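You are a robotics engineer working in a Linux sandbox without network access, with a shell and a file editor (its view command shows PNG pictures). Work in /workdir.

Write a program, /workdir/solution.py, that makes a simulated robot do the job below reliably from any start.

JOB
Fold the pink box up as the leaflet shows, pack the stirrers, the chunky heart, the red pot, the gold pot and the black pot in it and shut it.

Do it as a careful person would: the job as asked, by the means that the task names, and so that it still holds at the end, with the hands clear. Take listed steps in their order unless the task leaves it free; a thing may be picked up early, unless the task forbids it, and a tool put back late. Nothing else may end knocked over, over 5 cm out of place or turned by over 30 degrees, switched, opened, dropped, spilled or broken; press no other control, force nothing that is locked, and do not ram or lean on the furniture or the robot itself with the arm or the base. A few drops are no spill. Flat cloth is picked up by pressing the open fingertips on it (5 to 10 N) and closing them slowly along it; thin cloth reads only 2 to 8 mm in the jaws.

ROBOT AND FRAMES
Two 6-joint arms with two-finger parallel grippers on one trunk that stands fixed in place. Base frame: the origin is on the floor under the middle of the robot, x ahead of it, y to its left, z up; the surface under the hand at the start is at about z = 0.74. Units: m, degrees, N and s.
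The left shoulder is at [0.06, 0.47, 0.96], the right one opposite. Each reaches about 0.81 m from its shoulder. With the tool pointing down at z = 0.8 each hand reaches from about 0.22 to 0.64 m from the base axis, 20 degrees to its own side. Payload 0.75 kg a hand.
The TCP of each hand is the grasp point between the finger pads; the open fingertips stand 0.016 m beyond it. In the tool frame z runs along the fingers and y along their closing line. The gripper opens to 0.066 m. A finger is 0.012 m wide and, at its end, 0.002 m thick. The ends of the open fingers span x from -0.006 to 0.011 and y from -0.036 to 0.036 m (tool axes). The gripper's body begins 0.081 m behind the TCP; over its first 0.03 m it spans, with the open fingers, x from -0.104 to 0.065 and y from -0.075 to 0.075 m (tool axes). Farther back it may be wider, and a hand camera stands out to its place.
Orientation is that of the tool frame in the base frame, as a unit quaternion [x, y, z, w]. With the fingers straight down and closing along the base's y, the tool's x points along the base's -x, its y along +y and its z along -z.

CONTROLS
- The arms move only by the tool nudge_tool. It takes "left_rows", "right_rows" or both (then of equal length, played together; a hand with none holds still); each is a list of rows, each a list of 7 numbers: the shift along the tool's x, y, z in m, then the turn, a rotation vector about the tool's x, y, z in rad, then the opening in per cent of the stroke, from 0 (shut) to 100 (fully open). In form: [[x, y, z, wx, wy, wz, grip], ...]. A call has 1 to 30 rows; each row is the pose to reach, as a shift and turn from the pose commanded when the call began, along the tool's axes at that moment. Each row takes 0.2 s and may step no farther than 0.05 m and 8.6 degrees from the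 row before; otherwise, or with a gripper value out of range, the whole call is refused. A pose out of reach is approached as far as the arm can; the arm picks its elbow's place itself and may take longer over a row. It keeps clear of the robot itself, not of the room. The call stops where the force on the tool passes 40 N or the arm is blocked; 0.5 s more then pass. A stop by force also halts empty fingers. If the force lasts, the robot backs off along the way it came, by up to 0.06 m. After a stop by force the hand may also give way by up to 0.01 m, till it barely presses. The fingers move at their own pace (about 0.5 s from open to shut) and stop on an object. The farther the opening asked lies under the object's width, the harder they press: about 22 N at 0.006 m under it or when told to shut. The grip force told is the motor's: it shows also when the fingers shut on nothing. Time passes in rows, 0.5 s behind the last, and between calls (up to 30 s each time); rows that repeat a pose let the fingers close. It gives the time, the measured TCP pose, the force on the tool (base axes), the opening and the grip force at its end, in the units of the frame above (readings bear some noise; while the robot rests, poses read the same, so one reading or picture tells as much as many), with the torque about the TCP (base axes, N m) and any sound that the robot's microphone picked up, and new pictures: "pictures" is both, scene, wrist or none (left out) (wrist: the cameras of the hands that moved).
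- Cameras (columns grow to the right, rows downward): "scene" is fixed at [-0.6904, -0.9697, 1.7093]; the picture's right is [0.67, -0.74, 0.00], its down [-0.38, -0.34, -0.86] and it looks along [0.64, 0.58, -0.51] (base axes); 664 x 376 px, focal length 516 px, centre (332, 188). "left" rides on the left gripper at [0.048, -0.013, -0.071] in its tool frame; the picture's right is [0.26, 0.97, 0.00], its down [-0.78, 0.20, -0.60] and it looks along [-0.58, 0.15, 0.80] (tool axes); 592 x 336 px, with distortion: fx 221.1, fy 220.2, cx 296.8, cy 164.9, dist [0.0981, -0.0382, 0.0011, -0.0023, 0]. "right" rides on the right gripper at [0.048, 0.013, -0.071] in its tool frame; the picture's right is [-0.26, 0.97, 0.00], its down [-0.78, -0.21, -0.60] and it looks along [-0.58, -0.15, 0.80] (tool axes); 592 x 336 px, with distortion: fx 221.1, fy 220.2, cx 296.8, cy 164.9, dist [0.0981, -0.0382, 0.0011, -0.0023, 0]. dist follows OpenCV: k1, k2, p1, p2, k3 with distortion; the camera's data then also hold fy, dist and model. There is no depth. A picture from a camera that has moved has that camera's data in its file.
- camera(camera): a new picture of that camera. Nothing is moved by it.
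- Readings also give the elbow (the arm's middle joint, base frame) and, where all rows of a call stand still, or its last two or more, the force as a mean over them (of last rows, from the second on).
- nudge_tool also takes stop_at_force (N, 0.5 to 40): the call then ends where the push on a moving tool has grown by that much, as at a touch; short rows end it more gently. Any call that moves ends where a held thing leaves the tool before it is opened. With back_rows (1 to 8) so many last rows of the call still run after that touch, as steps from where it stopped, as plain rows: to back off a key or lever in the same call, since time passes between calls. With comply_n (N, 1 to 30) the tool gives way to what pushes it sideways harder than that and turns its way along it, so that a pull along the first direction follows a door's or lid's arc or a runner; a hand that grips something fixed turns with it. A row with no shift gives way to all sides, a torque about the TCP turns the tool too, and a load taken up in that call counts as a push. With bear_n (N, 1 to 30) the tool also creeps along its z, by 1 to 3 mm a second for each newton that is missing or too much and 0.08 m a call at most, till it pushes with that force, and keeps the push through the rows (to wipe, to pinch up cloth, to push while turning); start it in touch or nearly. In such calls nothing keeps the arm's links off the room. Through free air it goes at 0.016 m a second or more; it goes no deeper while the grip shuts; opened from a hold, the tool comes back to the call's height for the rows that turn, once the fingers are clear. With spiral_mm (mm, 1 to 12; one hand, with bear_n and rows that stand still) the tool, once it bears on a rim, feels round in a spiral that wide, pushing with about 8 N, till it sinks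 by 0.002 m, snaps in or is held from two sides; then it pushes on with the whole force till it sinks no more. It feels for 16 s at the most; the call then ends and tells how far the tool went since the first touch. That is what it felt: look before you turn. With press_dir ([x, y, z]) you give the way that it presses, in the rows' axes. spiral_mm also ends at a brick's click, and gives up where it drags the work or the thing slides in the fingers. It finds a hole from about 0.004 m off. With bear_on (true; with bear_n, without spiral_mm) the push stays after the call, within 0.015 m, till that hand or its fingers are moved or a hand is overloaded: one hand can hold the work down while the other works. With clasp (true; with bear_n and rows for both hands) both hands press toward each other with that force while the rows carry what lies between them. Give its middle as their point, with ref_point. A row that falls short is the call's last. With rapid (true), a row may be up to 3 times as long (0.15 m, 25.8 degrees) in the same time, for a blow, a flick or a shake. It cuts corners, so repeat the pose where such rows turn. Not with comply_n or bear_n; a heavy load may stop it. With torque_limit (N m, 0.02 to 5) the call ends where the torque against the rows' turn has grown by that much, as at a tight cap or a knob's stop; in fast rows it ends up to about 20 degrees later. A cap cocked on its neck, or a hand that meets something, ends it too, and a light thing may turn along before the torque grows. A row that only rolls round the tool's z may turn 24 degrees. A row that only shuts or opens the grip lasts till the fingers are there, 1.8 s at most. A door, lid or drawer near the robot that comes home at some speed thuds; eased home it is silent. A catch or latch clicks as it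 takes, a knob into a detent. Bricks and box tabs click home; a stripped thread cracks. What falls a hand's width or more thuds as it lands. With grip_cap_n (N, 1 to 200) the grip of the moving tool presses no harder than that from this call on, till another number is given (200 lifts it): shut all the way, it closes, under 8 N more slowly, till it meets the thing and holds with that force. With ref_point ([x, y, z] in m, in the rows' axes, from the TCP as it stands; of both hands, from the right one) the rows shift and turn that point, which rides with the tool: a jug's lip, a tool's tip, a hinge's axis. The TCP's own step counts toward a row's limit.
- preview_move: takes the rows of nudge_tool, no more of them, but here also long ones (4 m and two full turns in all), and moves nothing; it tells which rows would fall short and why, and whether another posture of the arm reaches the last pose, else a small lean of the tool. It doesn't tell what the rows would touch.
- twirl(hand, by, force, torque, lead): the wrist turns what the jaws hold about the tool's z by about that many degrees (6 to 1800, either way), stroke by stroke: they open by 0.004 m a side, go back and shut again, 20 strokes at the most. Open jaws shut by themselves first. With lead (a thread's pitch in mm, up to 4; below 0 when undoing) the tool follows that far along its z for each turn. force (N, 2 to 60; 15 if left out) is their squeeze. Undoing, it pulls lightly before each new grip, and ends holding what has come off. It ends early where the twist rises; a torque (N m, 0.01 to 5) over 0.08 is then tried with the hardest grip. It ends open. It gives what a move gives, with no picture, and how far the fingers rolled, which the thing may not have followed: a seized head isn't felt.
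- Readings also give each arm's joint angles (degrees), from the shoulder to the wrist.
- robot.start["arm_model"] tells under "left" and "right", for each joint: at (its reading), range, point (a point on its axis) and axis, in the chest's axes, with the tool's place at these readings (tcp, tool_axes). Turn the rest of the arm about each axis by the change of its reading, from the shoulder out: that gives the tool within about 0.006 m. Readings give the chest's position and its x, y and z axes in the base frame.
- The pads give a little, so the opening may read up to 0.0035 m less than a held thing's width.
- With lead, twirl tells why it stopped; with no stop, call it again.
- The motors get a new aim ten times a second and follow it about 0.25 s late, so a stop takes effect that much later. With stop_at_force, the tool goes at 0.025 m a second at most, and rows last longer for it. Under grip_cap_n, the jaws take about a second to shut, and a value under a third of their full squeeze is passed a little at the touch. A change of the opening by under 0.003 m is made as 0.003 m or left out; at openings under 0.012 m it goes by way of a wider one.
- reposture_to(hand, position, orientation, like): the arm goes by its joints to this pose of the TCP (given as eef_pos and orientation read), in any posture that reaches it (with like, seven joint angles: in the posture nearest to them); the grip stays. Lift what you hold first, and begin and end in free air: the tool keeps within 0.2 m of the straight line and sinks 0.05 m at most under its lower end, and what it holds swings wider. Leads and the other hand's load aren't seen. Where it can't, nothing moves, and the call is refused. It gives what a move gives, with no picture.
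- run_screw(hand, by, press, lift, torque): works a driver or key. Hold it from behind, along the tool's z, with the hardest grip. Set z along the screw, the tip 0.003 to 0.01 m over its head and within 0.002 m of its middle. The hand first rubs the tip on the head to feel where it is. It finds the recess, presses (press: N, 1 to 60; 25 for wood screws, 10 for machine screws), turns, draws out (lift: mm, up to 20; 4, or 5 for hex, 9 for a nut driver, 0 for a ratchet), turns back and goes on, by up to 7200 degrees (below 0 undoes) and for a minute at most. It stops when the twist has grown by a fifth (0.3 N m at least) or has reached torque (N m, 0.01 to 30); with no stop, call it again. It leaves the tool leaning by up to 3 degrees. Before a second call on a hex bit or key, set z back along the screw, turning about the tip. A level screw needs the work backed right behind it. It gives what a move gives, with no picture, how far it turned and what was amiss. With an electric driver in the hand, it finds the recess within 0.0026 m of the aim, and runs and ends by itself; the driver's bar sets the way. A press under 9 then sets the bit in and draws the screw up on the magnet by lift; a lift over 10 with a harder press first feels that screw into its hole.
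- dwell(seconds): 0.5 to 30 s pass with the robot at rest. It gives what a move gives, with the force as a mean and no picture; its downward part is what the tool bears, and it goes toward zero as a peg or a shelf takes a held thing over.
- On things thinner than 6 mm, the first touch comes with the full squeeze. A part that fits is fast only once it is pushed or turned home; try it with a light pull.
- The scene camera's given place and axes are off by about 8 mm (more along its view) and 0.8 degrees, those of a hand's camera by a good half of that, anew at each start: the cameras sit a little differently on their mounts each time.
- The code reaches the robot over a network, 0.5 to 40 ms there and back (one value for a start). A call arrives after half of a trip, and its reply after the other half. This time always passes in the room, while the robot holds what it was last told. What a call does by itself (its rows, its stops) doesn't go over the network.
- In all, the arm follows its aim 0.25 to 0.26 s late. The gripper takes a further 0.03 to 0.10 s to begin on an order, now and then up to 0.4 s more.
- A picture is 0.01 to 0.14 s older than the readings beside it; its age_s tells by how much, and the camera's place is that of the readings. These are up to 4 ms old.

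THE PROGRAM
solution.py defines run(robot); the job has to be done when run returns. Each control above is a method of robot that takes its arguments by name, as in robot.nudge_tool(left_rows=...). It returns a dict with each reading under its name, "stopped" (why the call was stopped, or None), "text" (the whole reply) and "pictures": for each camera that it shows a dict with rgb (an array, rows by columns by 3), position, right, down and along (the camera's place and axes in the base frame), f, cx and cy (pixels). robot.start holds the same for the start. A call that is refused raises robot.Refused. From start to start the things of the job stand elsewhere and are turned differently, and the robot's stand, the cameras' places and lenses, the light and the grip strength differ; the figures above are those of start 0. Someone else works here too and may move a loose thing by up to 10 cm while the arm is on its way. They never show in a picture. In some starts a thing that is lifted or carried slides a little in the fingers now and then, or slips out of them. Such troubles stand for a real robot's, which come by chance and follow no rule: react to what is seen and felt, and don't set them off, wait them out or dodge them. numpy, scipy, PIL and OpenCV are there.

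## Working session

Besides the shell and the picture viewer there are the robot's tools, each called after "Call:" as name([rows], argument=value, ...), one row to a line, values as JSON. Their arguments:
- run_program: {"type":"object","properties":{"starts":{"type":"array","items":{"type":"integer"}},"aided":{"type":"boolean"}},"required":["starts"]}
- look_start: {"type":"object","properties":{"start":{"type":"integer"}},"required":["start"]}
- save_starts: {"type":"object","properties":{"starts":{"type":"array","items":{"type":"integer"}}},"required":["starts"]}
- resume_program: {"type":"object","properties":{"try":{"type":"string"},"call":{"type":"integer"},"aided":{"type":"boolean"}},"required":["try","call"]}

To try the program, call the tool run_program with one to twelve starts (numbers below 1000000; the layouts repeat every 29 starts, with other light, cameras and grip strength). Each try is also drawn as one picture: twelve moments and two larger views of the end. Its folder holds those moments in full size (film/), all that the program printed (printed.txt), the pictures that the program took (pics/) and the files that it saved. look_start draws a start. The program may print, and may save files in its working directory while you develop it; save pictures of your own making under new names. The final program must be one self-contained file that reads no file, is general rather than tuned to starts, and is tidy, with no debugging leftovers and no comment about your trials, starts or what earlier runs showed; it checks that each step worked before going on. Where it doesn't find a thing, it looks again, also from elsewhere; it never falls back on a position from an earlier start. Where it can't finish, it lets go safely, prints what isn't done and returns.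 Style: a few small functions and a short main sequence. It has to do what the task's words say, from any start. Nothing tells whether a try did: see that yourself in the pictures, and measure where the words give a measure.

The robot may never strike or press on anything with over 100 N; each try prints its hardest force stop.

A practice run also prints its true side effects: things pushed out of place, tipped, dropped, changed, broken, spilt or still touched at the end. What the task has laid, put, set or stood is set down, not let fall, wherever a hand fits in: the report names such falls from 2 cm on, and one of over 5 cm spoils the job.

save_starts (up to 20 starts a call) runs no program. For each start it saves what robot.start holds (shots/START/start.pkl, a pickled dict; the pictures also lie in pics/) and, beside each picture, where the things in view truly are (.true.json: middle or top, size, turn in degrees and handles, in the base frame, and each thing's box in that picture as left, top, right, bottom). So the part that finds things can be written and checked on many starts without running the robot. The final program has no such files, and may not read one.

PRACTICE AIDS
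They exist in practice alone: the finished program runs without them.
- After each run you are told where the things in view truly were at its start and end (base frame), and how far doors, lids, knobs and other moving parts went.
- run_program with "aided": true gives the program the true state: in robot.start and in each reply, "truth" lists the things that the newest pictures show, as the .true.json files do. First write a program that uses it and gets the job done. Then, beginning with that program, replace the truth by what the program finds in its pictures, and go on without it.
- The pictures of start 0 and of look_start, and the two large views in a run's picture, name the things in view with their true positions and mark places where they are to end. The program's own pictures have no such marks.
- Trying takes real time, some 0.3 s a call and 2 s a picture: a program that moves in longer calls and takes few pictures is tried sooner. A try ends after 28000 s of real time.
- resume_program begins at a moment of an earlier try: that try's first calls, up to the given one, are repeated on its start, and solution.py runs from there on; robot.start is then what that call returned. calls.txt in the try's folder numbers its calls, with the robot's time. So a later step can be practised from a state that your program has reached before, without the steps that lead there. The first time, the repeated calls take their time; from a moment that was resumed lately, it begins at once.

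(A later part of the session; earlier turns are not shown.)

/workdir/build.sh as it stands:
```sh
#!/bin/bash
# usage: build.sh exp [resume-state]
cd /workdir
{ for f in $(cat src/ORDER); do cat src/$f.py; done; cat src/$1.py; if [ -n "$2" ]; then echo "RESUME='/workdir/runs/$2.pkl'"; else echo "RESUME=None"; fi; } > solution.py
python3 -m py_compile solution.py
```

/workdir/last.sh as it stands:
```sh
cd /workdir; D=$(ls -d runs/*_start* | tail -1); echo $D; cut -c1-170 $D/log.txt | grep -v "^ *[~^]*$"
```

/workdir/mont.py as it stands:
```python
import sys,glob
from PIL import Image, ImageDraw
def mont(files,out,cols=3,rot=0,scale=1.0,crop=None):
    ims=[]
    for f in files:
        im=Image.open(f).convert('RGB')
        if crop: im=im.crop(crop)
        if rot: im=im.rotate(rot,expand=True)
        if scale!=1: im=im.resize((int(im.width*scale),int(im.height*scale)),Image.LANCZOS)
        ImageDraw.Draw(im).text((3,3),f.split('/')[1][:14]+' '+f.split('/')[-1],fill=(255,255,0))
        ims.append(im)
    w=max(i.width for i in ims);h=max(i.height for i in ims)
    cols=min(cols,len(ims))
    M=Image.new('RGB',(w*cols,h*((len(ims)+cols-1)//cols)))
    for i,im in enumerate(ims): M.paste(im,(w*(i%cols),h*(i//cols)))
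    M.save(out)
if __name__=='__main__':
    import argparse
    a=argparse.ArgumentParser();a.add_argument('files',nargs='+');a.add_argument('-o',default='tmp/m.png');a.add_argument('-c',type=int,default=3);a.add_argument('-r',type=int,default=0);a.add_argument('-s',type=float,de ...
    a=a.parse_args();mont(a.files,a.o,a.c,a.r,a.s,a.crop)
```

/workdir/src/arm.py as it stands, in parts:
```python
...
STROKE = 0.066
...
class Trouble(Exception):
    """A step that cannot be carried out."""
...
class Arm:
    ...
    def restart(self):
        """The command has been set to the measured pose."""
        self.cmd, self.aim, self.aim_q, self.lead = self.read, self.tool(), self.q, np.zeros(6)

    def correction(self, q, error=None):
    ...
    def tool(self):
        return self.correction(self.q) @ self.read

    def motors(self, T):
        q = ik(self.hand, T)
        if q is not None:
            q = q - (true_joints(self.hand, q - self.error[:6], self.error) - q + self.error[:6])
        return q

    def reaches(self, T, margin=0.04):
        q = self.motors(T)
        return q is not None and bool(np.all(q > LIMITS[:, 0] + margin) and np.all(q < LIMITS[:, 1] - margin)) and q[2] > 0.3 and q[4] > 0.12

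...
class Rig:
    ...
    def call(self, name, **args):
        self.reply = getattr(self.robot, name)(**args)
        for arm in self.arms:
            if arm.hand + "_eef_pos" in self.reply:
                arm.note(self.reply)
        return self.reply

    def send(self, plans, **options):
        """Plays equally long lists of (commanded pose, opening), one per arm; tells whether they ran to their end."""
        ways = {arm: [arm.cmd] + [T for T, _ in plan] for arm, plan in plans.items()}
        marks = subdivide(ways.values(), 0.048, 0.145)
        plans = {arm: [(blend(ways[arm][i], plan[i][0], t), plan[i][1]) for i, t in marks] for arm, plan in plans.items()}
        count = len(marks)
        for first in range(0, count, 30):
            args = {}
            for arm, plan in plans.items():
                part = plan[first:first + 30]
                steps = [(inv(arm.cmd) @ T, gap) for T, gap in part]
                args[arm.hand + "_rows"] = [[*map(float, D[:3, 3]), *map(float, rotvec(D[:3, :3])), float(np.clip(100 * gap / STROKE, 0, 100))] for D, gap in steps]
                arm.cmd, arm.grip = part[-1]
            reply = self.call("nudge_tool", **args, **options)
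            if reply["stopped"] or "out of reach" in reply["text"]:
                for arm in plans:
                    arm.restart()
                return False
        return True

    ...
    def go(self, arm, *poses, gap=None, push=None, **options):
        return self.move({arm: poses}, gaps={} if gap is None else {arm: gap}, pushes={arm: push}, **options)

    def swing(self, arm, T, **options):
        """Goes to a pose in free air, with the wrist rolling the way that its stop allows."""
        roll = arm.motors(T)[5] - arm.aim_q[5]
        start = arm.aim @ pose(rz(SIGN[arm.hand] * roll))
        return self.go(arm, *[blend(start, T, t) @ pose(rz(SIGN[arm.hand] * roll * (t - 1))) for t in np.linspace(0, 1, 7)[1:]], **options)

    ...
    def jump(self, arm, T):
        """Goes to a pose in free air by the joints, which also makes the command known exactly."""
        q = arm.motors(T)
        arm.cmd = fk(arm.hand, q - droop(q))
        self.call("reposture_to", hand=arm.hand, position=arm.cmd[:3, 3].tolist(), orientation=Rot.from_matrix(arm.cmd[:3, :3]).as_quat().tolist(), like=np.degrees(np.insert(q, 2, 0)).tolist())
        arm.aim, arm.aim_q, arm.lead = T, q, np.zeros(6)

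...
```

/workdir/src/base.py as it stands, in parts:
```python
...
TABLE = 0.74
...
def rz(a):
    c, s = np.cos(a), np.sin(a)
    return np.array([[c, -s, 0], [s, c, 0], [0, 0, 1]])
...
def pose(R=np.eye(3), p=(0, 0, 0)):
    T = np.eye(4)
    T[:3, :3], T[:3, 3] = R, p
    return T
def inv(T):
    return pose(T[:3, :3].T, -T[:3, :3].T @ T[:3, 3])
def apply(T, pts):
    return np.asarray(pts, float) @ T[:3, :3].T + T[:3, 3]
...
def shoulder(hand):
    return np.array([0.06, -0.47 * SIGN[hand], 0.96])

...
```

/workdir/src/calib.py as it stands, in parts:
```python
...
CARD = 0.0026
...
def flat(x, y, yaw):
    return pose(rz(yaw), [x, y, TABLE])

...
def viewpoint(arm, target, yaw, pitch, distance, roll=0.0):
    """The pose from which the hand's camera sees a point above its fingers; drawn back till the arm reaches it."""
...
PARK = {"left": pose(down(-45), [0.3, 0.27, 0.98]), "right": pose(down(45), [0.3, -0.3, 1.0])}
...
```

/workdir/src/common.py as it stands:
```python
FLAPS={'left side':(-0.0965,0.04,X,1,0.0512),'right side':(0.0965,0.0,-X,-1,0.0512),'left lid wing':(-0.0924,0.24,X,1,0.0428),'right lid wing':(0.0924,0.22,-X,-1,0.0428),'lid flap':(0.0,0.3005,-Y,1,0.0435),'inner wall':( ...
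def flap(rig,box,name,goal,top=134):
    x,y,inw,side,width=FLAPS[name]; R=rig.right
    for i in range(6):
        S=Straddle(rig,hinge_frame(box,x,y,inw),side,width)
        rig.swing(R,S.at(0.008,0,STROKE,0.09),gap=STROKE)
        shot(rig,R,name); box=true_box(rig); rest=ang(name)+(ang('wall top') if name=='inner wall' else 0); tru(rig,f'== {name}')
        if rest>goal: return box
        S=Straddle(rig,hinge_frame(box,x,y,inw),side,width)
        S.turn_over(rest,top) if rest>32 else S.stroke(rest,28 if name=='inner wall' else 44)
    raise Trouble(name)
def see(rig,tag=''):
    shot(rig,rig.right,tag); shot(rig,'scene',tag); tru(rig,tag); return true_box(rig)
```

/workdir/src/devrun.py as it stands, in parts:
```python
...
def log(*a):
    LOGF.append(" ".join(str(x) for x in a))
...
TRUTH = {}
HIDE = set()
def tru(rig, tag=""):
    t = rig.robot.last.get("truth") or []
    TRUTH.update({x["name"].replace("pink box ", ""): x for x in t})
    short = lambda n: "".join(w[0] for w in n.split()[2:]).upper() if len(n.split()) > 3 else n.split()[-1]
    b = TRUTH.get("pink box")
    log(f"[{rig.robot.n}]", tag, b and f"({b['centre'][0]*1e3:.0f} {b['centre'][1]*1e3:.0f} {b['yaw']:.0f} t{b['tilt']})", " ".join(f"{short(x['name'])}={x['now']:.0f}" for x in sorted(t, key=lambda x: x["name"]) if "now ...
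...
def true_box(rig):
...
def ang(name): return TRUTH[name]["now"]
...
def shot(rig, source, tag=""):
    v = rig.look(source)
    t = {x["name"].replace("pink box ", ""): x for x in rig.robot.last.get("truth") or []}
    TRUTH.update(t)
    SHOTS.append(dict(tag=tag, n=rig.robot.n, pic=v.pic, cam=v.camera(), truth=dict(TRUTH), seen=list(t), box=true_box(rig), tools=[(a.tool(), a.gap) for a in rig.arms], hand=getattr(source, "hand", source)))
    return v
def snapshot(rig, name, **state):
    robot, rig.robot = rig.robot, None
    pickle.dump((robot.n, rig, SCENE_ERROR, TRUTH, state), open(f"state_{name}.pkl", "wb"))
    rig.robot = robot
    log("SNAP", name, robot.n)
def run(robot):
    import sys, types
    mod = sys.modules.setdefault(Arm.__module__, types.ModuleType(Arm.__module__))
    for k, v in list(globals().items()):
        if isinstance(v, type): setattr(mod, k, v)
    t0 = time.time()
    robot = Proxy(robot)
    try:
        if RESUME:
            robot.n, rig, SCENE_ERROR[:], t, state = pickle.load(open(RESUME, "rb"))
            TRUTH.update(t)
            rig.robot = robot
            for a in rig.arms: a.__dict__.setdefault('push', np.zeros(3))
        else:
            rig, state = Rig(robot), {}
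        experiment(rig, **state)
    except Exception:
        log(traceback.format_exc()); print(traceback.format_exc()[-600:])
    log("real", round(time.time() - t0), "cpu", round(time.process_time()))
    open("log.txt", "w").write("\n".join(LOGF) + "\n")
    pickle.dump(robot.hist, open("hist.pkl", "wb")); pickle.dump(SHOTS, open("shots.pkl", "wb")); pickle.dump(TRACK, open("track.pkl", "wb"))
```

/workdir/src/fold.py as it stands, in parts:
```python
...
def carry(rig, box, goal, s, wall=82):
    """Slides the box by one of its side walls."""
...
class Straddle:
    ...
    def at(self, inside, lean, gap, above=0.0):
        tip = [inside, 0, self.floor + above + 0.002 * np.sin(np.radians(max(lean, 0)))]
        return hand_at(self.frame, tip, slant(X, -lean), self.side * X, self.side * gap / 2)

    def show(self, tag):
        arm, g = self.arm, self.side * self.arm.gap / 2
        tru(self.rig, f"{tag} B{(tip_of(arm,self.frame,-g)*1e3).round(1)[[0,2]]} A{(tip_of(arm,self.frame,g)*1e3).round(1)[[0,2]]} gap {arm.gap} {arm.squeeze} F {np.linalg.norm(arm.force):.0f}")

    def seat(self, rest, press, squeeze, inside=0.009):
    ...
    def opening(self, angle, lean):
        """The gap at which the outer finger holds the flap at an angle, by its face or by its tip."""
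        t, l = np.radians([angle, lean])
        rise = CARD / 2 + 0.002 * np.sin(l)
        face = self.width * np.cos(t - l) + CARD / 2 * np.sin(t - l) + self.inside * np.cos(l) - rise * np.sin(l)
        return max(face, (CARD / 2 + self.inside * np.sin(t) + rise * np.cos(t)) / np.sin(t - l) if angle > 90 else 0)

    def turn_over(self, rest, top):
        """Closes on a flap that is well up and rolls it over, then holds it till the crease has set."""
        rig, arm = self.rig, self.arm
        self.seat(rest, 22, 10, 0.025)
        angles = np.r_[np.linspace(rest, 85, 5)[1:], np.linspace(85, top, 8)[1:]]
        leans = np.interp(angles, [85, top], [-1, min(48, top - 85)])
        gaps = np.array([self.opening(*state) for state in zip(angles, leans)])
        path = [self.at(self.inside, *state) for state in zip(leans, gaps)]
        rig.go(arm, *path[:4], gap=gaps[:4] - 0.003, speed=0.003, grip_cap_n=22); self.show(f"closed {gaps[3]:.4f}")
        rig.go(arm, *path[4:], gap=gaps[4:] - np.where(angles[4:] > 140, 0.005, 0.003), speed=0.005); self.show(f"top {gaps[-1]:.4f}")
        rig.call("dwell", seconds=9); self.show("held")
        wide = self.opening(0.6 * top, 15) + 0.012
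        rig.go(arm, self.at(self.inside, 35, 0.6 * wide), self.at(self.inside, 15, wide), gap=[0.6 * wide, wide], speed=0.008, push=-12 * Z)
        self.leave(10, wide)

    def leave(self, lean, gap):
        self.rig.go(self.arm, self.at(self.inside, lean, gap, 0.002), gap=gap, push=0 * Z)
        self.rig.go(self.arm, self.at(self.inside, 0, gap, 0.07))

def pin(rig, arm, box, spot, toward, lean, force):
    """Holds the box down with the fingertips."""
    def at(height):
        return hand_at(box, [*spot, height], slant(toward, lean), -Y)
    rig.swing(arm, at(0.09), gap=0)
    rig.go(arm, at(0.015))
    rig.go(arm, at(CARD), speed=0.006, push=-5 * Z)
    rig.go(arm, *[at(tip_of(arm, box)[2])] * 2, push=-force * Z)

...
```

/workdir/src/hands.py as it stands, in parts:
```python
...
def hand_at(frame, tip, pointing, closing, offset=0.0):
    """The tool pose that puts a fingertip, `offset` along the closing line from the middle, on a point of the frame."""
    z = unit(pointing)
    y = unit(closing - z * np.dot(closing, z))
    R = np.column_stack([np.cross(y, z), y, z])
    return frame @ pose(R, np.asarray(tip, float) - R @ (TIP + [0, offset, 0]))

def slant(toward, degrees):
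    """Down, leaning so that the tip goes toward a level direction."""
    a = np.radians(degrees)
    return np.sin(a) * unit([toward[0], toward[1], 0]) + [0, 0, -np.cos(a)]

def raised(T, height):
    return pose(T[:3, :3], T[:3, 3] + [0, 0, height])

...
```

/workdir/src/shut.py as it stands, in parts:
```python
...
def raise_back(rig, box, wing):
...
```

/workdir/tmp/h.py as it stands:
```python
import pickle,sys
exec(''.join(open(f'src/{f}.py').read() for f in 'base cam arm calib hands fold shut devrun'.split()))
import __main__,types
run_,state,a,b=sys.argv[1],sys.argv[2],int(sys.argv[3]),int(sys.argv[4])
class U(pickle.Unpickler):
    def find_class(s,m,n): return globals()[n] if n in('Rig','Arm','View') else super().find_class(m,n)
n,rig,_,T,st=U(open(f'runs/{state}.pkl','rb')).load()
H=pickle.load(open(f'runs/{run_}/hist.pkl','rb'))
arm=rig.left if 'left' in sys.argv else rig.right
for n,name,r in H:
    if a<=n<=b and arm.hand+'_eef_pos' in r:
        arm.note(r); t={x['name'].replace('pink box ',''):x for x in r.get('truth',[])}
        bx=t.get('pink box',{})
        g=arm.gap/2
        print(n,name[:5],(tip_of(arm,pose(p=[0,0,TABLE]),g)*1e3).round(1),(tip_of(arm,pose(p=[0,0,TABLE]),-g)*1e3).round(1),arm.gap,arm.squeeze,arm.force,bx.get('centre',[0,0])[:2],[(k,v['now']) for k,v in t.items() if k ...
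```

```bash
cd /workdir && python3 - <<'E'
import re
s=open('src/fold.py').read()
a=s.index('    def turn_over'); b=s.index('def pin(')
s=s[:a]+'''    def turn_over(self, rest, top):
        """Closes on a flap that is well up and rolls it over, then holds it till the crease has set."""
        rig, arm = self.rig, self.arm
        self.seat(rest, 20, 10, 0.04)
        top = min(top, 70 + 2600 * self.inside)
        angles = np.r_[np.linspace(rest, min(90, top - 10), 4)[1:], np.linspace(min(90, top - 10), top, 7)[1:]]
        leans = np.interp(angles, [min(70, rest), 130], [-1, 40])
        gaps = np.array([self.opening(*state) for state in zip(angles, leans)])
        rig.go(arm, *[self.at(self.inside, *state) for state in zip(leans, gaps)], gap=gaps - 0.0015, speed=0.005, grip_cap_n=14); self.show(f"top {top:.0f} {self.inside:.4f} {gaps[-1]:.4f}")
        rig.call("dwell", seconds=9); self.show("held")
        self.leave(leans[-1], min(STROKE, self.opening(0.55 * top, 10) + 0.008))

    def leave(self, lean, gap):
        rig, arm = self.rig, self.arm
        rig.go(arm, *[self.at(self.inside, lean, arm.gap)] * 2, gap=arm.gap, push=-8 * Z)
        rig.go(arm, self.at(self.inside, 0.3 * lean, gap, 0.002), gap=[gap], speed=0.008, push=0 * Z)
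        rig.go(arm, self.at(self.inside, 0, gap, 0.07))

'''+s[b:]
open('src/fold.py','w').write(s)
s=open('src/arm.py').read()
s=s.replace('''                for arm in plans:
                    arm.restart()''','''                for arm in self.arms if reply["stopped"] else plans:
                    arm.restart()''')
s=s.replace('''self.cmd, self.aim, self.aim_q, self.lead = self.read, self.tool(), self.q, np.zeros(6)''','''self.cmd, self.aim, self.aim_q, self.lead = self.read, self.tool(), self.q, np.zeros(6)
        self.unsure = True''')
s=s.replace('''        roll = arm.motors(T)[5] - arm.aim_q[5]
''','''        if not arm.reaches(T, 0.0):
            raise Trouble(f"the {arm.hand} arm does not reach {T[:3, 3].round(3)}")
        if arm.unsure:
            self.jump(arm, arm.aim)
        roll = arm.motors(T)[5] - arm.aim_q[5]
''')
s=s.replace('''arm.aim, arm.aim_q, arm.lead = T, q, np.zeros(6)''','''arm.aim, arm.aim_q, arm.lead, arm.unsure = T, q, np.zeros(6), False''')
open('src/arm.py','w').write(s)
s=open('src/devrun.py').read()
s=s.replace("a.__dict__.setdefault('push', np.zeros(3))","a.__dict__.setdefault('push', np.zeros(3)); a.__dict__.setdefault('unsure', True)")
open('src/devrun.py','w').write(s)
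E
cat > src/e22.py <<'E'
def experiment(rig, box=None):
    L,R=rig.arms
    HIDE.update('LBE RBE LFE RFE LS RS FW IW WT'.split())
    rig.swing(L,PARK['left'])
    box=flap(rig,box,'left lid wing',87,155)
    carry(rig,box,flat(0.378,-0.08,np.pi),-1,90); box=see(rig)
    box=flap(rig,box,'right lid wing',87,155)
    snapshot(rig,'wings',box=box)
    box=flap(rig,box,'lid flap',50,103)
    carry(rig,box,flat(0.375,-0.07,np.pi),1,90)
    box=see(rig,'flap')
    snapshot(rig,'flap',box=box)
    raise_back(rig,box,ang('right lid wing'))
    rig.go(L,PARK['left'])
    box=see(rig,'back')
    snapshot(rig,'back',box=box)
E
sed -i 's/for i in range(6):/for i in range(8):/' src/common.py
./build.sh e22 046_start20/state_home
```

```text
(no output)
```

Call:
resume_program(try="046_start20", call=317, aided=true)

```text
start 20: the program ran to its end; ended at 943 s after 181 calls; force stops 0; side effects: none; picture: runs/054_start20/film.png
truly, at the start (base frame, m): pink box middle [0.382, -0.135, 0.741], turned 173.0 degrees; stirrers middle [0.476, 0.175, 0.748], turned -93.0 degrees; pink box inside top [0.382, -0.137, 0.743], turned 173.0 degrees; chunky heart middle [0.579, 0.203, 0.749], turned -89.0 degrees; red pot middle [0.386, 0.18, 0.755], turned -136.0 degrees; gold pot middle [0.303, 0.199, 0.755], turned -81.0 degrees; black pot middle [0.461, 0.333, 0.755], turned 150.0 degrees; pink box right front ear middle [0.276, -0.008, 0.741], turned to -0.0 degrees (shut 90.0, open 0.0); pink box right side middle [0.261, -0.12, 0.741], turned to 0.0 degrees (shut 90.0, open 0.0); pink box front wall middle [0.397, -0.024, 0.741], turned to -0.0 degrees (shut 90.0, open 0.0); pink box wall top middle [0.4, 0.005, 0.741], turned to -0.0 degrees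 (shut 90.0, open 0.0); pink box inner wall middle [0.404, 0.033, 0.741], turned to -0.0 degrees (shut 90.0, open 0.0); pink box right back ear middle [0.247, -0.23, 0.741], turned to 0.0 degrees (shut 90.0, open 0.0); pink box back wall middle [0.368, -0.246, 0.741], turned to -0.0 degrees (shut 90.0, open 0.0); pink box left front ear middle [0.518, -0.039, 0.741], turned to -0.0 degrees (shut 90.0, open 0.0); pink box left side middle [0.504, -0.15, 0.741], turned to 0.0 degrees (shut 90.0, open 0.0)
truly, at the end (base frame, m): pink box middle [0.379, -0.069, 0.741], turned 179.0 degrees; stirrers middle [0.476, 0.175, 0.748], turned -93.0 degrees; pink box inside top [0.379, -0.07, 0.743], turned 179.0 degrees; chunky heart middle [0.579, 0.203, 0.749], turned -89.0 degrees; red pot middle [0.386, 0.18, 0.755], turned -136.0 degrees; gold pot middle [0.303, 0.199, 0.755], turned -81.0 degrees; black pot middle [0.461, 0.333, 0.755], turned 150.0 degrees; pink box right lid wing middle [0.285, -0.253, 0.837], turned to 91.2 degrees (shut 90.0, open 0.0); pink box right back ear middle [0.31, -0.152, 0.767], turned to 87.2 degrees (shut 90.0, open 0.0); pink box right side middle [0.283, -0.067, 0.767], turned to 89.5 degrees (shut 90.0, open 0.0); pink box lid middle [0.376, -0.263, 0.819], turned to -0.6 degrees (shut 90.0, open 0.0); pink box back wall middle [0.377, -0.176, 0.757], turned to 36.0 degrees (shut 90.0, open 0.0); pink box wall top middle [0.381, 0.015, 0.792], turned to 92.4 degrees (shut 90.0, open 0.0); pink box right front ear middle [0.313, 0.016, 0.767], turned to 89.6 degrees (shut 90.0, open 0.0); pink box inner wall middle [0.381, 0.011, 0.767], turned to 86.8 degrees (shut 90.0, open 0.0); pink box left back ear middle [0.446, -0.154,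 0.767], turned to 87.3 degrees (shut 90.0, open 0.0)
truly, parts that move: pink box right front ear turns from 90 (shut) to 0 (open) degrees: -0 at the start, -0 to 89.6 on the way, 89.6 at the end; pink box right side turns from 90 (shut) to 0 (open) degrees: 0 at the start, 0 to 89.8 on the way, 89.5 at the end; pink box front wall turns from 90 (shut) to 0 (open) degrees: -0 at the start, -0 to 89.5 on the way, 89.5 at the end; pink box wall top turns from 90 (shut) to 0 (open) degrees: -0 at the start, -0 to 92.9 on the way, 92.4 at the end; pink box inner wall turns from 90 (shut) to 0 (open) degrees: -0 at the start, -0 to 86.8 on the way, 86.8 at the end; pink box right back ear turns from 90 (shut) to 0 (open) degrees: 0 at the start, 0 to 89.4 on the way, 87.2 at the end; pink box back wall turns from 90 (shut) to 0 (open) degrees: -0 at the start, -0.4 to 87 on the way, 36 at the end; pink box left front ear turns from 90 (shut) to 0 (open) degrees: -0 at the start, -0 to 89.6 on the way, 89.6 at the end
```

```bash
cd /workdir && bash last.sh
```

```text
runs/054_start20
[322] == left lid wing (370 -90 178 t0) 
[335] == left lid wing (370 -90 178 t0) LLW=11
[346] held 44 B[-21.7  33.4] A[11.3  3.8] gap 0.0444 4.2 F 30 (369 -90 178 t0) LLW=63
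[351] == left lid wing (370 -91 178 t0) LLW=34
[356] top 129 0.0225 0.0177 B[12.8 12.9] A[24.9  3.5] gap 0.0153 0.8 F 27 (370 -91 178 t0) LLW=137
[357] held B[13.5 12.5] A[24.9  3.6] gap 0.0144 0.2 F 24 (370 -91 178 t0) LLW=140
[362] == left lid wing (369 -93 178 t0) LLW=84
[367] top 155 0.0400 0.0175 B[31.8 12. ] A[42.6  3.4] gap 0.0138 0.1 F 25 (369 -93 178 t0) LLW=162
[368] held B[31.7 12. ] A[42.6  3.4] gap 0.0138 0.1 F 26 (369 -93 178 t0) LLW=162
[373] == left lid wing (369 -94 178 t0) LLW=97
[381]  (381 -81 179 t0) 
[383] == right lid wing (381 -81 179 t0) LLW=97
[394] held 44 B[-23.4  34.4] A[8.  4.2] gap 0.0435 4.2 F 27 (383 -80 179 t0) LLW=97 RLW=52
[399] == right lid wing (388 -78 180 t0) LLW=97 RLW=27
[410] held 44 B[-17.4  29.1] A[8.7 4.3] gap 0.036 3.0 F 26 (390 -77 180 t0) LLW=97 RLW=80
[415] == right lid wing (394 -76 -180 t0) LLW=97 RLW=46
[420] top 143 0.0281 0.0166 B[17.8 11.1] A[26.9  3.8] gap 0.0117 0.0 F 38 (394 -76 -180 t0) LLW=97 RLW=154
[421] held B[18.1 11.1] A[27.2  3.8] gap 0.0117 0.1 F 36 (394 -76 -180 t0) LLW=97 RLW=154
[426] == right lid wing (399 -75 -180 t0) LLW=97 RLW=92
SNAP wings 426
[428] == lid flap (399 -75 -180 t0) LLW=97 RLW=92
[439] held 44 B[-23.3  34.5] A[8.8 4.3] gap 0.0441 3.8 F 27 (400 -75 -180 t0) LLW=97 LF=52 RLW=92
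[444] == lid flap (401 -74 -179 t0) LLW=97 LF=27 RLW=92
[455] held 44 B[-16.  28.] A[9.  4.3] gap 0.0345 3.6 F 24 (403 -71 -179 t0) LLW=97 LF=76 RLW=92
[460] == lid flap (404 -69 -179 t0) LLW=97 LF=41 RLW=92
[465] top 103 0.0252 0.0335 B[-4.4 17.7] A[24.2  3.3] gap 0.0321 0.1 F 31 (404 -69 -179 t0) LLW=97 LF=94 RLW=92
[466] held B[-4.  17.9] A[24.4  3.6] gap 0.0318 0.0 F 32 (404 -69 -179 t0) LLW=97 LF=95 RLW=92
[471] == lid flap (407 -65 -179 t0) LLW=97 LF=55 RLW=92
[479] flap (380 -71 179 t0) RLW=92
SNAP flap 479
[484] pinned [ 3.7 -5.9 17. ] (379 -70 179 t0) RLW=92
[486] gripped 0.0021 (379 -69 179 t0) RLW=90
[487] b 30 0.0021 [-5.8 -8.1 -2.3] (379 -69 179 t0) BW=28 RLW=91
[488] b 60 0.0021 [ -8.  -13.4   1.7] (379 -69 179 t0) BW=56 RLW=92
[489] b 90 0.0024 [-10.1 -17.5   1.4] (379 -68 179 t0) BW=86 RLW=92
[490] held (379 -68 179 t0) BW=87 RLW=92
[498] back (379 -69 179 t0) BW=36 RLW=91
SNAP back 498
real 133 cpu 3
```

```bash
cd /workdir && cat dev.py | head -30
python3 - <<'E'
exec(open('/workdir/dev.py').read())
import json,glob
N=['stirrers','chunky heart','red pot','gold pot','black pot']
for s in range(29):
    t={}
    for f in glob.glob(f'/workdir/shots/{s}/**/*.true.json',recursive=True):
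        d=json.load(open(f)); d=d if isinstance(d,list) else d.get('things',d)
        for x in d: t[x['name']]=x
    P={n:np.array(t[n]['centre'][:2]) for n in N if n in t}
    ds=min(np.linalg.norm(P[a]-P[b]) for a in P for b in P if a<b)
    lf=t.get('box leaflet',{})
    b=t['pink box']
    print(s,'box',b['centre'][:2],b['yaw'],' '.join(f"{n[:2]}({P[n][0]*100:.0f},{P[n][1]*100:.0f})" for n in P),'yaw',t.get('stirrers',{}).get('yaw'),f'dmin {ds:.3f}','leaf',lf.get('centre'),lf.get('yaw'))
print(t.get('chunky heart'),t.get('stirrers'),t.get('red pot'),lf)
E
```

```text
import json,glob,sys,os
from PIL import Image
for f in open('/workdir/src/ORDER').read().split():
    exec(open(f'/workdir/src/{f}.py').read())
np.set_printoptions(precision=4,suppress=True,linewidth=200)
log=print
def truth(s):
    allt={}
    for c in ['scene','left','right']:
        for t in json.load(open(f'/workdir/shots/{s}/pics/000_{c}.true.json'))['things']: allt[t['name']]=t
    return allt
def truebox(s):
    t=truth(s)
    b=t['pink box']
    a=np.array(t['pink box right side']['centre'])-np.array(t['pink box left side']['centre']) if 'pink box left side' in t and 'pink box right side' in t else None
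    yaw=np.arctan2(a[1],a[0]) if a is not None else np.radians(b['yaw'])
    return pose(rz(yaw),[*b['centre'][:2],TABLE])
def start(s): return pickle.load(open(f'/workdir/shots/{s}/start.pkl','rb'))
0 box [0.397, -0.073] 157.0 st(32,34) ch(49,29) re(42,17) go(32,16) bl(40,25) yaw 62.0 dmin 0.084 leaf None None
1 box [0.335, -0.096] -162.0 st(51,10) ch(31,18) re(53,25) go(43,30) bl(44,37) yaw -38.0 dmin 0.067 leaf None None
2 box [0.379, -0.1] 153.0 st(32,31) ch(40,30) re(39,15) go(52,12) bl(52,27) yaw -90.0 dmin 0.077 leaf None None
3 box [0.4, -0.047] 162.0 st(49,29) ch(31,36) re(43,30) go(35,21) bl(56,28) yaw -86.0 dmin 0.058 leaf None None
4 box [0.428, -0.074] -180.0 st(35,22) ch(37,36) re(53,26) go(60,27) bl(54,18) yaw 93.0 dmin 0.074 leaf None None
5 box [0.396, -0.075] 148.0 st(40,35) ch(44,19) re(32,19) go(28,34) bl(55,13) yaw -92.0 dmin 0.115 leaf None None
6 box [0.418, -0.027] 179.0 st(56,29) ch(38,31) re(30,18) go(28,33) bl(38,19) yaw -175.0 dmin 0.086 leaf None None
7 box [0.414, -0.136] 170.0 st(53,24) ch(63,25) re(35,15) go(50,35) bl(48,12) yaw -75.0 dmin 0.104 leaf None None
8 box [0.33, -0.06] 152.0 st(37,36) ch(56,28) re(48,35) go(34,18) bl(47,25) yaw -174.0 dmin 0.099 leaf None None
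9 box [0.447, -0.141] 158.0 st(48,21) ch(33,12) re(54,11) go(34,33) bl(65,20) yaw 13.0 dmin 0.114 leaf None None
10 box [0.427, -0.152] 175.0 st(45,11) ch(32,32) re(32,23) go(64,24) bl(49,28) yaw -165.0 dmin 0.091 leaf None None
11 box [0.345, -0.037] 166.0 st(31,36) ch(43,29) re(36,20) go(58,25) bl(51,19) yaw 99.0 dmin 0.097 leaf None None
12 box [0.416, -0.146] -162.0 st(56,15) ch(30,31) re(33,11) go(46,30) bl(42,12) yaw -102.0 dmin 0.085 leaf None None
13 box [0.393, -0.103] -168.0 st(42,23) ch(30,30) re(36,39) go(30,19) bl(32,13) yaw 139.0 dmin 0.069 leaf None None
14 box [0.429, -0.071] -176.0 st(54,28) ch(33,34) re(45,18) go(30,25) bl(52,19) yaw -153.0 dmin 0.070 leaf None None
15 box [0.293, -0.137] 152.0 st(44,11) bl(44,30) yaw 39.0 dmin 0.189 leaf [0.615, -0.063, 0.873] -90.0
16 box [0.366, -0.132] 168.0 st(50,8) ch(36,14) re(34,29) go(41,31) bl(47,32) yaw -69.0 dmin 0.057 leaf None None
17 box [0.367, -0.12] 163.0 st(55,14) ch(58,31) re(38,13) go(32,19) bl(48,20) yaw -103.0 dmin 0.086 leaf None None
18 box [0.412, -0.142] -169.0 st(28,28) ch(38,24) re(32,14) go(58,23) bl(40,16) yaw -72.0 dmin 0.079 leaf None None
19 box [0.397, -0.094] 152.0 st(53,32) ch(50,22) re(42,24) go(40,32) bl(33,24) yaw 136.0 dmin 0.084 leaf None None
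20 box [0.382, -0.135] 173.0 st(48,18) ch(58,20) re(39,18) go(30,20) bl(46,33) yaw -93.0 dmin 0.085 leaf None None
21 box [0.367, -0.062] -170.0 st(57,27) ch(31,34) re(42,23) go(51,39) bl(43,36) yaw -46.0 dmin 0.078 leaf None None
22 box [0.432, -0.062] -177.0 st(60,22) ch(29,36) re(30,29) go(42,20) bl(49,38) yaw 51.0 dmin 0.074 leaf None None
23 box [0.323, -0.031] -162.0 st(30,38) ch(42,20) re(35,23) go(28,22) bl(51,16) yaw 143.0 dmin 0.068 leaf None None
24 box [0.445, -0.126] 177.0 st(35,21) ch(38,34) re(50,25) go(57,20) bl(47,13) yaw 32.0 dmin 0.088 leaf None None
25 box [0.377, -0.043] -170.0 st(58,31) ch(44,28) re(35,25) go(28,22) bl(57,15) yaw -80.0 dmin 0.079 leaf None None
26 box [0.392, -0.074] -164.0 st(56,22) ch(59,35) re(46,28) go(35,39) bl(30,18) yaw -125.0 dmin 0.114 leaf None None
27 box [0.392, -0.148] 147.0 st(33,30) ch(31,11) re(44,25) go(51,17) bl(39,18) yaw -102.0 dmin 0.088 leaf None None
28 box [0.439, -0.119] -170.0 st(62,24) ch(54,17) re(30,23) go(39,18) bl(49,27) yaw -56.0 dmin 0.103 leaf None None
{'name': 'chunky heart', 'centre': [0.537, 0.172, 0.749], 'size': [0.054, 0.05, 0.018], 'yaw': 75.0, 'tilt': 0, 'foot_top_z': [0.74, 0.758], 'box': [213, 112, 248, 146]} {'name': 'stirrers', 'centre': [0.624, 0.24, 0.748], 'size': [0.113, 0.02, 0.017], 'yaw': -56.0, 'tilt': 0, 'foot_top_z': [0.74, 0.757], 'box': [228, 167, 289, 194]} {'name': 'red pot', 'centre': [0.303, 0.234, 0.755], 'size': [0.037, 0.037, 0.031], 'yaw': -9.0, 'tilt': 0, 'foot_top_z': [0.74, 0.771]} {}
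```

```bash
cd /workdir && cat > src/pack.py <<'E'

# ---------------------------------------------------------------- packing
# name: width in the grip, height, place in the box, lean of the hand and its direction in the box
ITEMS = {"stirrers": (0.020, 0.017, (0.052, 0.006), 16, 90), "chunky heart": (0.052, 0.018, (-0.044, 0.038), 30, 120),
         "red pot": (0.037, 0.031, (0.013, 0.046), 26, 120), "gold pot": (0.037, 0.031, (-0.047, -0.026), 18, 120),
         "black pot": (0.037, 0.031, (0.010, -0.026), 16, 120)}

def grasp_at(frame, spot, height, azimuth, lean):
    """The hand on an upright thing that stands on a spot of the frame, with the camera on the side of the wrist."""
    way = rz(azimuth)[:, 0]
    pointing = slant(way, lean)
    return hand_at(frame, np.array([*spot, height / 2]) + pointing * (0.3 * height - 0.001), pointing, np.cross(Z, way))

def pack(rig, box, name, centre, yaw):
    arm = rig.left
    width, height, spot, lean, facing = ITEMS[name]
    radial = np.arctan2(*(centre - shoulder("left"))[1::-1])
    azimuth = radial if "pot" in name else yaw + np.pi * np.round((radial - yaw) / np.pi)
    take = grasp_at(flat(*centre[:2], 0), (0, 0), height, azimuth, lean)
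    put = raised(grasp_at(box, spot, height, np.radians(facing), lean), CARD)
    rig.swing(arm, raised(take, 0.1), gap=min(STROKE, width + 0.026)); shot(rig, arm, name)
    rig.go(arm, raised(take, 0.03))
    rig.go(arm, take, speed=0.01)
    rig.go(arm, take, take, gap=0, grip_cap_n=200); tru(rig, f"{name} {arm.gap} {np.degrees(arm.q).round()}")
    rig.go(arm, raised(take, 0.07), speed=0.015)
    rig.swing(arm, raised(put, 0.07), speed=0.02)
    rig.go(arm, raised(put, 0.015), speed=0.012)
    rig.go(arm, put, put, speed=0.005)
    rig.go(arm, put, gap=arm.gap + 0.011); tru(rig, f"put {np.degrees(arm.q).round()} {arm.force}")
    rig.go(arm, raised(put, 0.1), speed=0.015); shot(rig, arm, name)
    log(name, (apply(inv(box), TRUTH[name]["centre"]) * 1e3).round(), TRUTH[name]["tilt"])
E
sed -i 's/shut devrun/shut pack devrun/' src/ORDER; sed -i 's/shut devrun/shut pack devrun/' tmp/h.py
cat > src/e25.py <<'E'
def experiment(rig, box=None):
    L,R=rig.arms
    HIDE.update('LFE RFE LS RS FW IW WT LBE RBE'.split())
    rig.go(R,raised(R.aim,0.05)); rig.swing(R,PARK['right'])
    rig.swing(L,viewpoint(L,np.array([0.45,0.24,TABLE]),-20,0,0.33)); shot(rig,L,'items')
    for name in ITEMS:
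        t=TRUTH[name]
        pack(rig,box,name,np.array(t['centre']),np.radians(t['yaw']))
        box=true_box(rig)
    rig.go(L,PARK['left'])
    box=see(rig,'packed')
    snapshot(rig,'packed',box=box)
E
./build.sh e25 054_start20/state_back
```

```text
(no output)
```

Call:
resume_program(try="054_start20", call=498, aided=true)

```text
start 20: the program ran to its end; ended at 991 s after 31 calls; force stops 0; side effects: none; picture: runs/055_start20/film.png
truly, at the start (base frame, m): pink box middle [0.382, -0.135, 0.741], turned 173.0 degrees; stirrers middle [0.476, 0.175, 0.748], turned -93.0 degrees; pink box inside top [0.382, -0.137, 0.743], turned 173.0 degrees; chunky heart middle [0.579, 0.203, 0.749], turned -89.0 degrees; red pot middle [0.386, 0.18, 0.755], turned -136.0 degrees; gold pot middle [0.303, 0.199, 0.755], turned -81.0 degrees; black pot middle [0.461, 0.333, 0.755], turned 150.0 degrees; pink box right front ear middle [0.276, -0.008, 0.741], turned to -0.0 degrees (shut 90.0, open 0.0); pink box right side middle [0.261, -0.12, 0.741], turned to 0.0 degrees (shut 90.0, open 0.0); pink box front wall middle [0.397, -0.024, 0.741], turned to -0.0 degrees (shut 90.0, open 0.0); pink box wall top middle [0.4, 0.005, 0.741], turned to -0.0 degrees (shut 90.0, open 0.0); pink box inner wall middle [0.404, 0.033, 0.741], turned to -0.0 degrees (shut 90.0, open 0.0); pink box right back ear middle [0.247, -0.23, 0.741], turned to 0.0 degrees (shut 90.0, open 0.0); pink box back wall middle [0.368, -0.246, 0.741], turned to -0.0 degrees (shut 90.0, open 0.0); pink box left front ear middle [0.518, -0.039, 0.741], turned to -0.0 degrees (shut 90.0, open 0.0); pink box left side middle [0.504, -0.15, 0.741], turned to 0.0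 degrees (shut 90.0, open 0.0)
truly, at the end (base frame, m): pink box middle [0.379, -0.069, 0.741], turned 179.0 degrees; stirrers middle [0.327, -0.074, 0.751], turned -92.0 degrees; pink box inside top [0.379, -0.07, 0.743], turned 179.0 degrees; chunky heart middle [0.42, -0.111, 0.752], turned -61.0 degrees; red pot middle [0.386, 0.18, 0.755], turned -136.0 degrees; gold pot middle [0.303, 0.199, 0.755], turned -81.0 degrees; black pot middle [0.461, 0.333, 0.755], turned 150.0 degrees; pink box lid flap middle [0.375, -0.329, 0.887], turned to 54.8 degrees (shut 90.0, open 0.0); pink box front wall middle [0.381, 0.018, 0.767], turned to 89.5 degrees (shut 90.0, open 0.0); pink box wall top middle [0.381, 0.015, 0.792], turned to 92.4 degrees (shut 90.0, open 0.0); pink box inner wall middle [0.381, 0.011, 0.767], turned to 86.8 degrees (shut 90.0, open 0.0); pink box right lid wing middle [0.285, -0.253, 0.837], turned to 91.2 degrees (shut 90.0, open 0.0); pink box lid middle [0.376, -0.263, 0.819], turned to -0.6 degrees (shut 90.0, open 0.0); pink box left lid wing middle [0.466, -0.256, 0.837], turned to 97.0 degrees (shut 90.0, open 0.0); pink box left side middle [0.476, -0.07, 0.767], turned to 89.4 degrees (shut 90.0, open 0.0); pink box right side middle [0.283, -0.067, 0.767], turned to 89.5 degrees (shut 90.0, open 0.0)
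truly, parts that move: pink box right front ear turns from 90 (shut) to 0 (open) degrees: -0 at the start, -0 to 89.6 on the way, 89.6 at the end; pink box right side turns from 90 (shut) to 0 (open) degrees: 0 at the start, 0 to 89.8 on the way, 89.5 at the end; pink box front wall turns from 90 (shut) to 0 (open) degrees: -0 at the start, -0 to 89.5 on the way, 89.5 at the end; pink box wall top turns from 90 (shut) to 0 (open) degrees: -0 at the start, -0 to 92.9 on the way, 92.4 at the end; pink box inner wall turns from 90 (shut) to 0 (open) degrees: -0 at the start, -0 to 86.8 on the way, 86.8 at the end; pink box right back ear turns from 90 (shut) to 0 (open) degrees: 0 at the start, 0 to 89.4 on the way, 87.2 at the end; pink box back wall turns from 90 (shut) to 0 (open) degrees: -0 at the start, -0.4 to 87 on the way, 36 at the end; pink box left front ear turns from 90 (shut) to 0 (open) degrees: -0 at the start, -0 to -0 on the way, -0 at the end
 else {arm: gap}, pushes={arm: push}, **options)
           ~~~~~~~~~^^^^^^^^^^^^^^^^^^^^^^^^^^^^^^^^^^^^^^^^^^^^^^^^^^^^^^^^^^^^^^^^^^^^^^^^^^^^^^^^^^^^^
  File "solution.py", line 246, in move
    plans[arm] = list(zip(arm.commands([blend(w[i], w[i + 1], t) for i, t in marks], pushes.get(arm)), openings))
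                          ~~~~~~~~~~~~^^^^^^^^^^^^^^^^^^^^^^^^^^^^^^^^^^^^^^^^^^^^^^^^^^^^^^^^^^^^^^^
  File "solution.py", line 193, in commands
    raise Trouble(f"the {self.hand} arm does not reach {T[:3, 3].round(3)}")
<run_path>.Trouble: the left arm does not reach [0.386 0.18  0.779]
```

```bash
cd /workdir && bash last.sh; python3 mont.py $(ls $(ls -d runs/*_start* | tail -1)/pics/*left.png | sed -n '1,4p;6p;11p') -c 3 -r 180 -s 0.9
```

```text
runs/055_start20
[507] stirrers 0.0189 [ 30.  42.  86.  22.  44. -77.] (379 -69 179 t0) LLW=97 LF=55 RLW=91
[512] put [ 61.  56.  58.  12.  50. -35.] [ 3.9 -5.7  2.7] (379 -69 179 t0) BW=36 LF=55
stirrers [52.  5. 11.] 0
[519] chunky heart 0.0486 [ 17.  55.  64.  38.  54. -91.] (379 -69 179 t0) BW=36 LLW=97 LF=55 RLW=91
[524] put [58. 64. 44.  5. 40. -6.] [-8.8 15.3  4.4] (379 -69 179 t0) BW=36 LF=55
chunky heart [-42.  41.  12.] 0
Traceback (most recent call last):
  File "solution.py", line 817, in run
    experiment(rig, **state)
  File "solution.py", line 843, in experiment
    pack(rig,box,name,np.array(t['centre']),np.radians(t['yaw']))
  File "solution.py", line 729, in pack
    rig.go(arm, take, speed=0.01)
  File "solution.py", line 250, in go
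    return self.move({arm: poses}, gaps={} if gap is None else {arm: gap}, pushes={arm: push}, **options)
  File "solution.py", line 246, in move
    plans[arm] = list(zip(arm.commands([blend(w[i], w[i + 1], t) for i, t in marks], pushes.get(arm)), openings))
  File "solution.py", line 193, in commands
    raise Trouble(f"the {self.hand} arm does not reach {T[:3, 3].round(3)}")
<run_path>.Trouble: the left arm does not reach [0.386 0.18  0.779]
real 16 cpu 1
```

View /workdir/tmp/m.png

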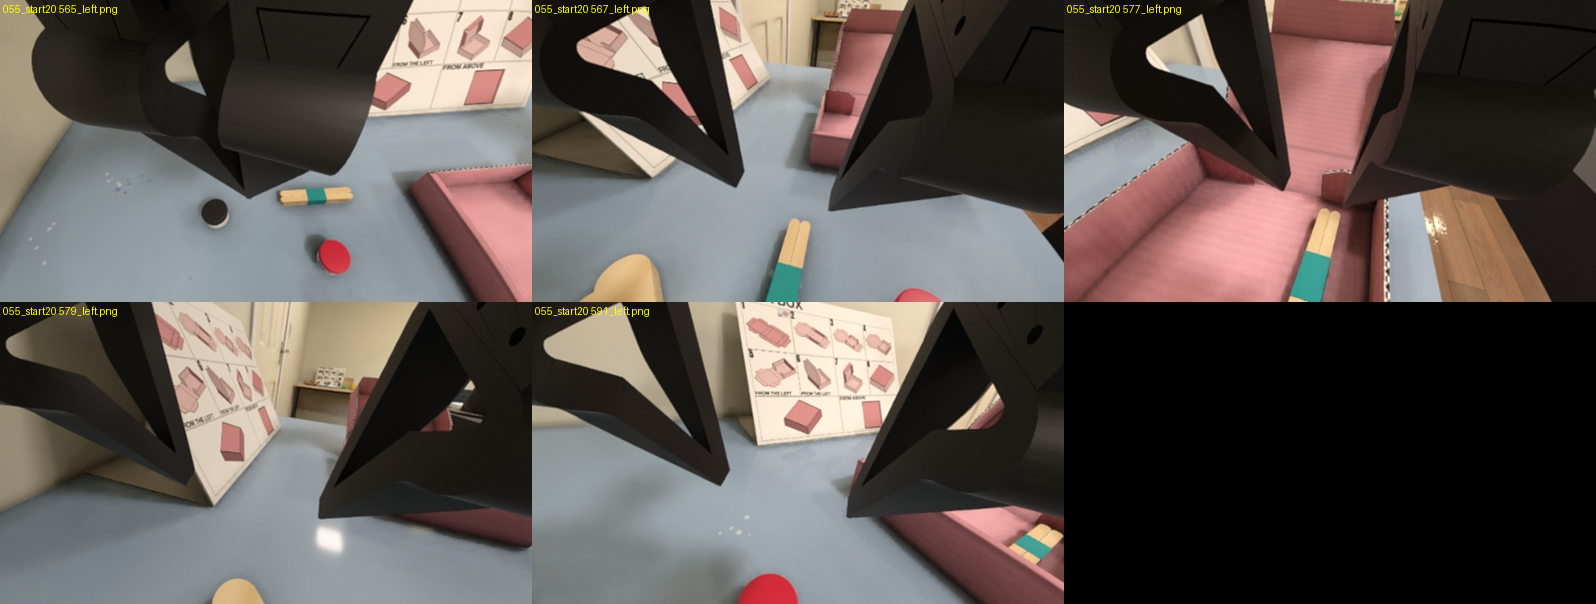

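```bash
cd /workdir && python3 - <<'E'
s=open('src/pack.py').read()
s=s.replace('''    azimuth = radial if "pot" in name else yaw + np.pi * np.round((radial - yaw) / np.pi)
    take = grasp_at(flat(*centre[:2], 0), (0, 0), height, azimuth, lean)
''','''    ways = np.radians(np.arange(-90, 91, 15)) + radial if "pot" in name else yaw + np.array([0, np.pi])
    takes = [grasp_at(flat(*centre[:2], 0), (0, 0), height, way, lean) for way in ways]
    take = max((T for T in takes if arm.reaches(T)), key=lambda T: min(arm.motors(T)[4], 0.6) - 0.1 * abs(arm.motors(T)[3]) - 0.1 * abs(arm.motors(T)[5]))
''')
s=s.replace('''    rig.swing(arm, raised(take, 0.1), gap=min(STROKE, width + 0.026)); shot(rig, arm, name)''','''    rig.swing(arm, take @ pose(p=[0, 0, -0.09]), gap=min(STROKE, width + 0.026)); shot(rig, arm, name)''')
open('src/pack.py','w').write(s)
E
./build.sh e25 054_start20/state_back
```

```text
(no output)
```

Call:
resume_program(try="054_start20", call=498, aided=true)

```text
start 20: the program ran to its end; ended at 1050 s after 67 calls; force stops 0; side effects: none; picture: runs/056_start20/film.png
truly, at the start (base frame, m): pink box middle [0.382, -0.135, 0.741], turned 173.0 degrees; stirrers middle [0.476, 0.175, 0.748], turned -93.0 degrees; pink box inside top [0.382, -0.137, 0.743], turned 173.0 degrees; chunky heart middle [0.579, 0.203, 0.749], turned -89.0 degrees; red pot middle [0.386, 0.18, 0.755], turned -136.0 degrees; gold pot middle [0.303, 0.199, 0.755], turned -81.0 degrees; black pot middle [0.461, 0.333, 0.755], turned 150.0 degrees; pink box right front ear middle [0.276, -0.008, 0.741], turned to -0.0 degrees (shut 90.0, open 0.0); pink box right side middle [0.261, -0.12, 0.741], turned to 0.0 degrees (shut 90.0, open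 0.0); pink box front wall middle [0.397, -0.024, 0.741], turned to -0.0 degrees (shut 90.0, open 0.0); pink box wall top middle [0.4, 0.005, 0.741], turned to -0.0 degrees (shut 90.0, open 0.0); pink box inner wall middle [0.404, 0.033, 0.741], turned to -0.0 degrees (shut 90.0, open 0.0); pink box right back ear middle [0.247, -0.23, 0.741], turned to 0.0 degrees (shut 90.0, open 0.0); pink box back wall middle [0.368, -0.246, 0.741], turned to -0.0 degrees (shut 90.0, open 0.0); pink box left front ear middle [0.518, -0.039, 0.741], turned to -0.0 degrees (shut 90.0, open 0.0); pink box left side middle [0.504, -0.15, 0.741], turned to 0.0 degrees (shut 90.0, open 0.0)
truly, at the end (base frame, m): pink box middle [0.379, -0.069, 0.741], turned 179.0 degrees; stirrers middle [0.327, -0.072, 0.751], turned -92.0 degrees; pink box inside top [0.379, -0.07, 0.743], turned 179.0 degrees; chunky heart middle [0.419, -0.11, 0.752], turned -61.0 degrees; red pot middle [0.365, -0.112, 0.758], turned 143.0 degrees; gold pot middle [0.429, -0.044, 0.758], turned -169.0 degrees; black pot middle [0.37, -0.044, 0.758], turned 49.0 degrees; pink box lid flap middle [0.375, -0.329, 0.887], turned to 54.8 degrees (shut 90.0, open 0.0); pink box right lid wing middle [0.285, -0.253, 0.837], turned to 91.2 degrees (shut 90.0, open 0.0); pink box lid middle [0.376, -0.263, 0.819], turned to -0.6 degrees (shut 90.0, open 0.0); pink box left lid wing middle [0.466, -0.256, 0.837], turned to 97.0 degrees (shut 90.0, open 0.0); pink box right back ear middle [0.31, -0.152, 0.767], turned to 87.2 degrees (shut 90.0, open 0.0); pink box back wall middle [0.378, -0.176, 0.757], turned to 36.0 degrees (shut 90.0, open 0.0); pink box left back ear middle [0.446, -0.154, 0.767], turned to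 87.3 degrees (shut 90.0, open 0.0); pink box wall top middle [0.381, 0.015, 0.792], turned to 92.4 degrees (shut 90.0, open 0.0); pink box right side middle [0.283, -0.067, 0.767], turned to 89.5 degrees (shut 90.0, open 0.0)
truly, parts that move: pink box right front ear turns from 90 (shut) to 0 (open) degrees: -0 at the start, -0 to 89.6 on the way, 89.6 at the end; pink box right side turns from 90 (shut) to 0 (open) degrees: 0 at the start, 0 to 89.5 on the way, 89.5 at the end; pink box front wall turns from 90 (shut) to 0 (open) degrees: -0 at the start, -0 to 89.5 on the way, 89.5 at the end; pink box wall top turns from 90 (shut) to 0 (open) degrees: -0 at the start, -0 to 92.4 on the way, 92.4 at the end; pink box inner wall turns from 90 (shut) to 0 (open) degrees: -0 at the start, -0 to 86.8 on the way, 86.8 at the end; pink box right back ear turns from 90 (shut) to 0 (open) degrees: 0 at the start, 0 to 87.2 on the way, 87.2 at the end; pink box back wall turns from 90 (shut) to 0 (open) degrees: -0 at the start, -0 to 36 on the way, 36 at the end; pink box left front ear turns from 90 (shut) to 0 (open) degrees: -0 at the start, -0 to -0 on the way, -0 at the end
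```

```bash
cd /workdir && bash last.sh; python3 mont.py $(ls $(ls -d runs/*_start* | tail -1)/pics/*left.png | sed -n '2p;4p;6p;8p;10p;11p') -c 3 -r 180 -s 0.9
```

```text
runs/056_start20
[507] stirrers 0.0189 [ 30.  42.  85.  22.  44. -77.] (379 -69 179 t0) LLW=97 LF=55 RLW=91
[512] put [ 61.  56.  58.  12.  51. -35.] [-2.8  6.5  3.8] (379 -69 179 t0) BW=36 LF=55
stirrers [52.  4. 11.] 0
[519] chunky heart 0.0483 [ 18.  55.  64.  38.  54. -91.] (379 -69 179 t0) BW=36 LLW=97 LF=55 RLW=91
[524] put [58. 64. 44.  5. 40. -6.] [-8.7 10.7  3.7] (379 -69 179 t0) BW=36 LF=55
chunky heart [-41.  40.  12.] 0
[531] red pot 0.033 [ 52.  32. 108. -41.  35. 105.] (379 -69 179 t0) LLW=97 LF=55 RLW=91
[536] put [63. 60. 50.  1. 42.  2.] [-3.3  7.9  3.9] (379 -69 179 t0) BW=36 LF=55
red pot [13. 43. 18.] 0
[543] gold pot 0.033 [ 57.  26. 120. -29.  34. 110.] (379 -69 179 t0) LLW=97 LF=55 RLW=91
[548] put [54. 59. 51.  5. 50. -9.] [-7.7 10.5  3.4] (379 -69 179 t0) BW=36 LF=55
gold pot [-50. -26.  18.] 0
[555] black pot 0.0336 [ 25.  31. 109. -23.  34.  86.] (379 -69 179 t0) BW=36 LLW=97 LF=55 RLW=91
[560] put [58. 53. 63.  3. 46. -4.] [-7.9 14.5  2.5] (379 -69 179 t0) BW=36
black pot [  9. -25.  18.] 0
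[565] packed (379 -69 179 t0) BW=36 LLW=97 LF=55 RLW=91
SNAP packed 565
real 41 cpu 1
```

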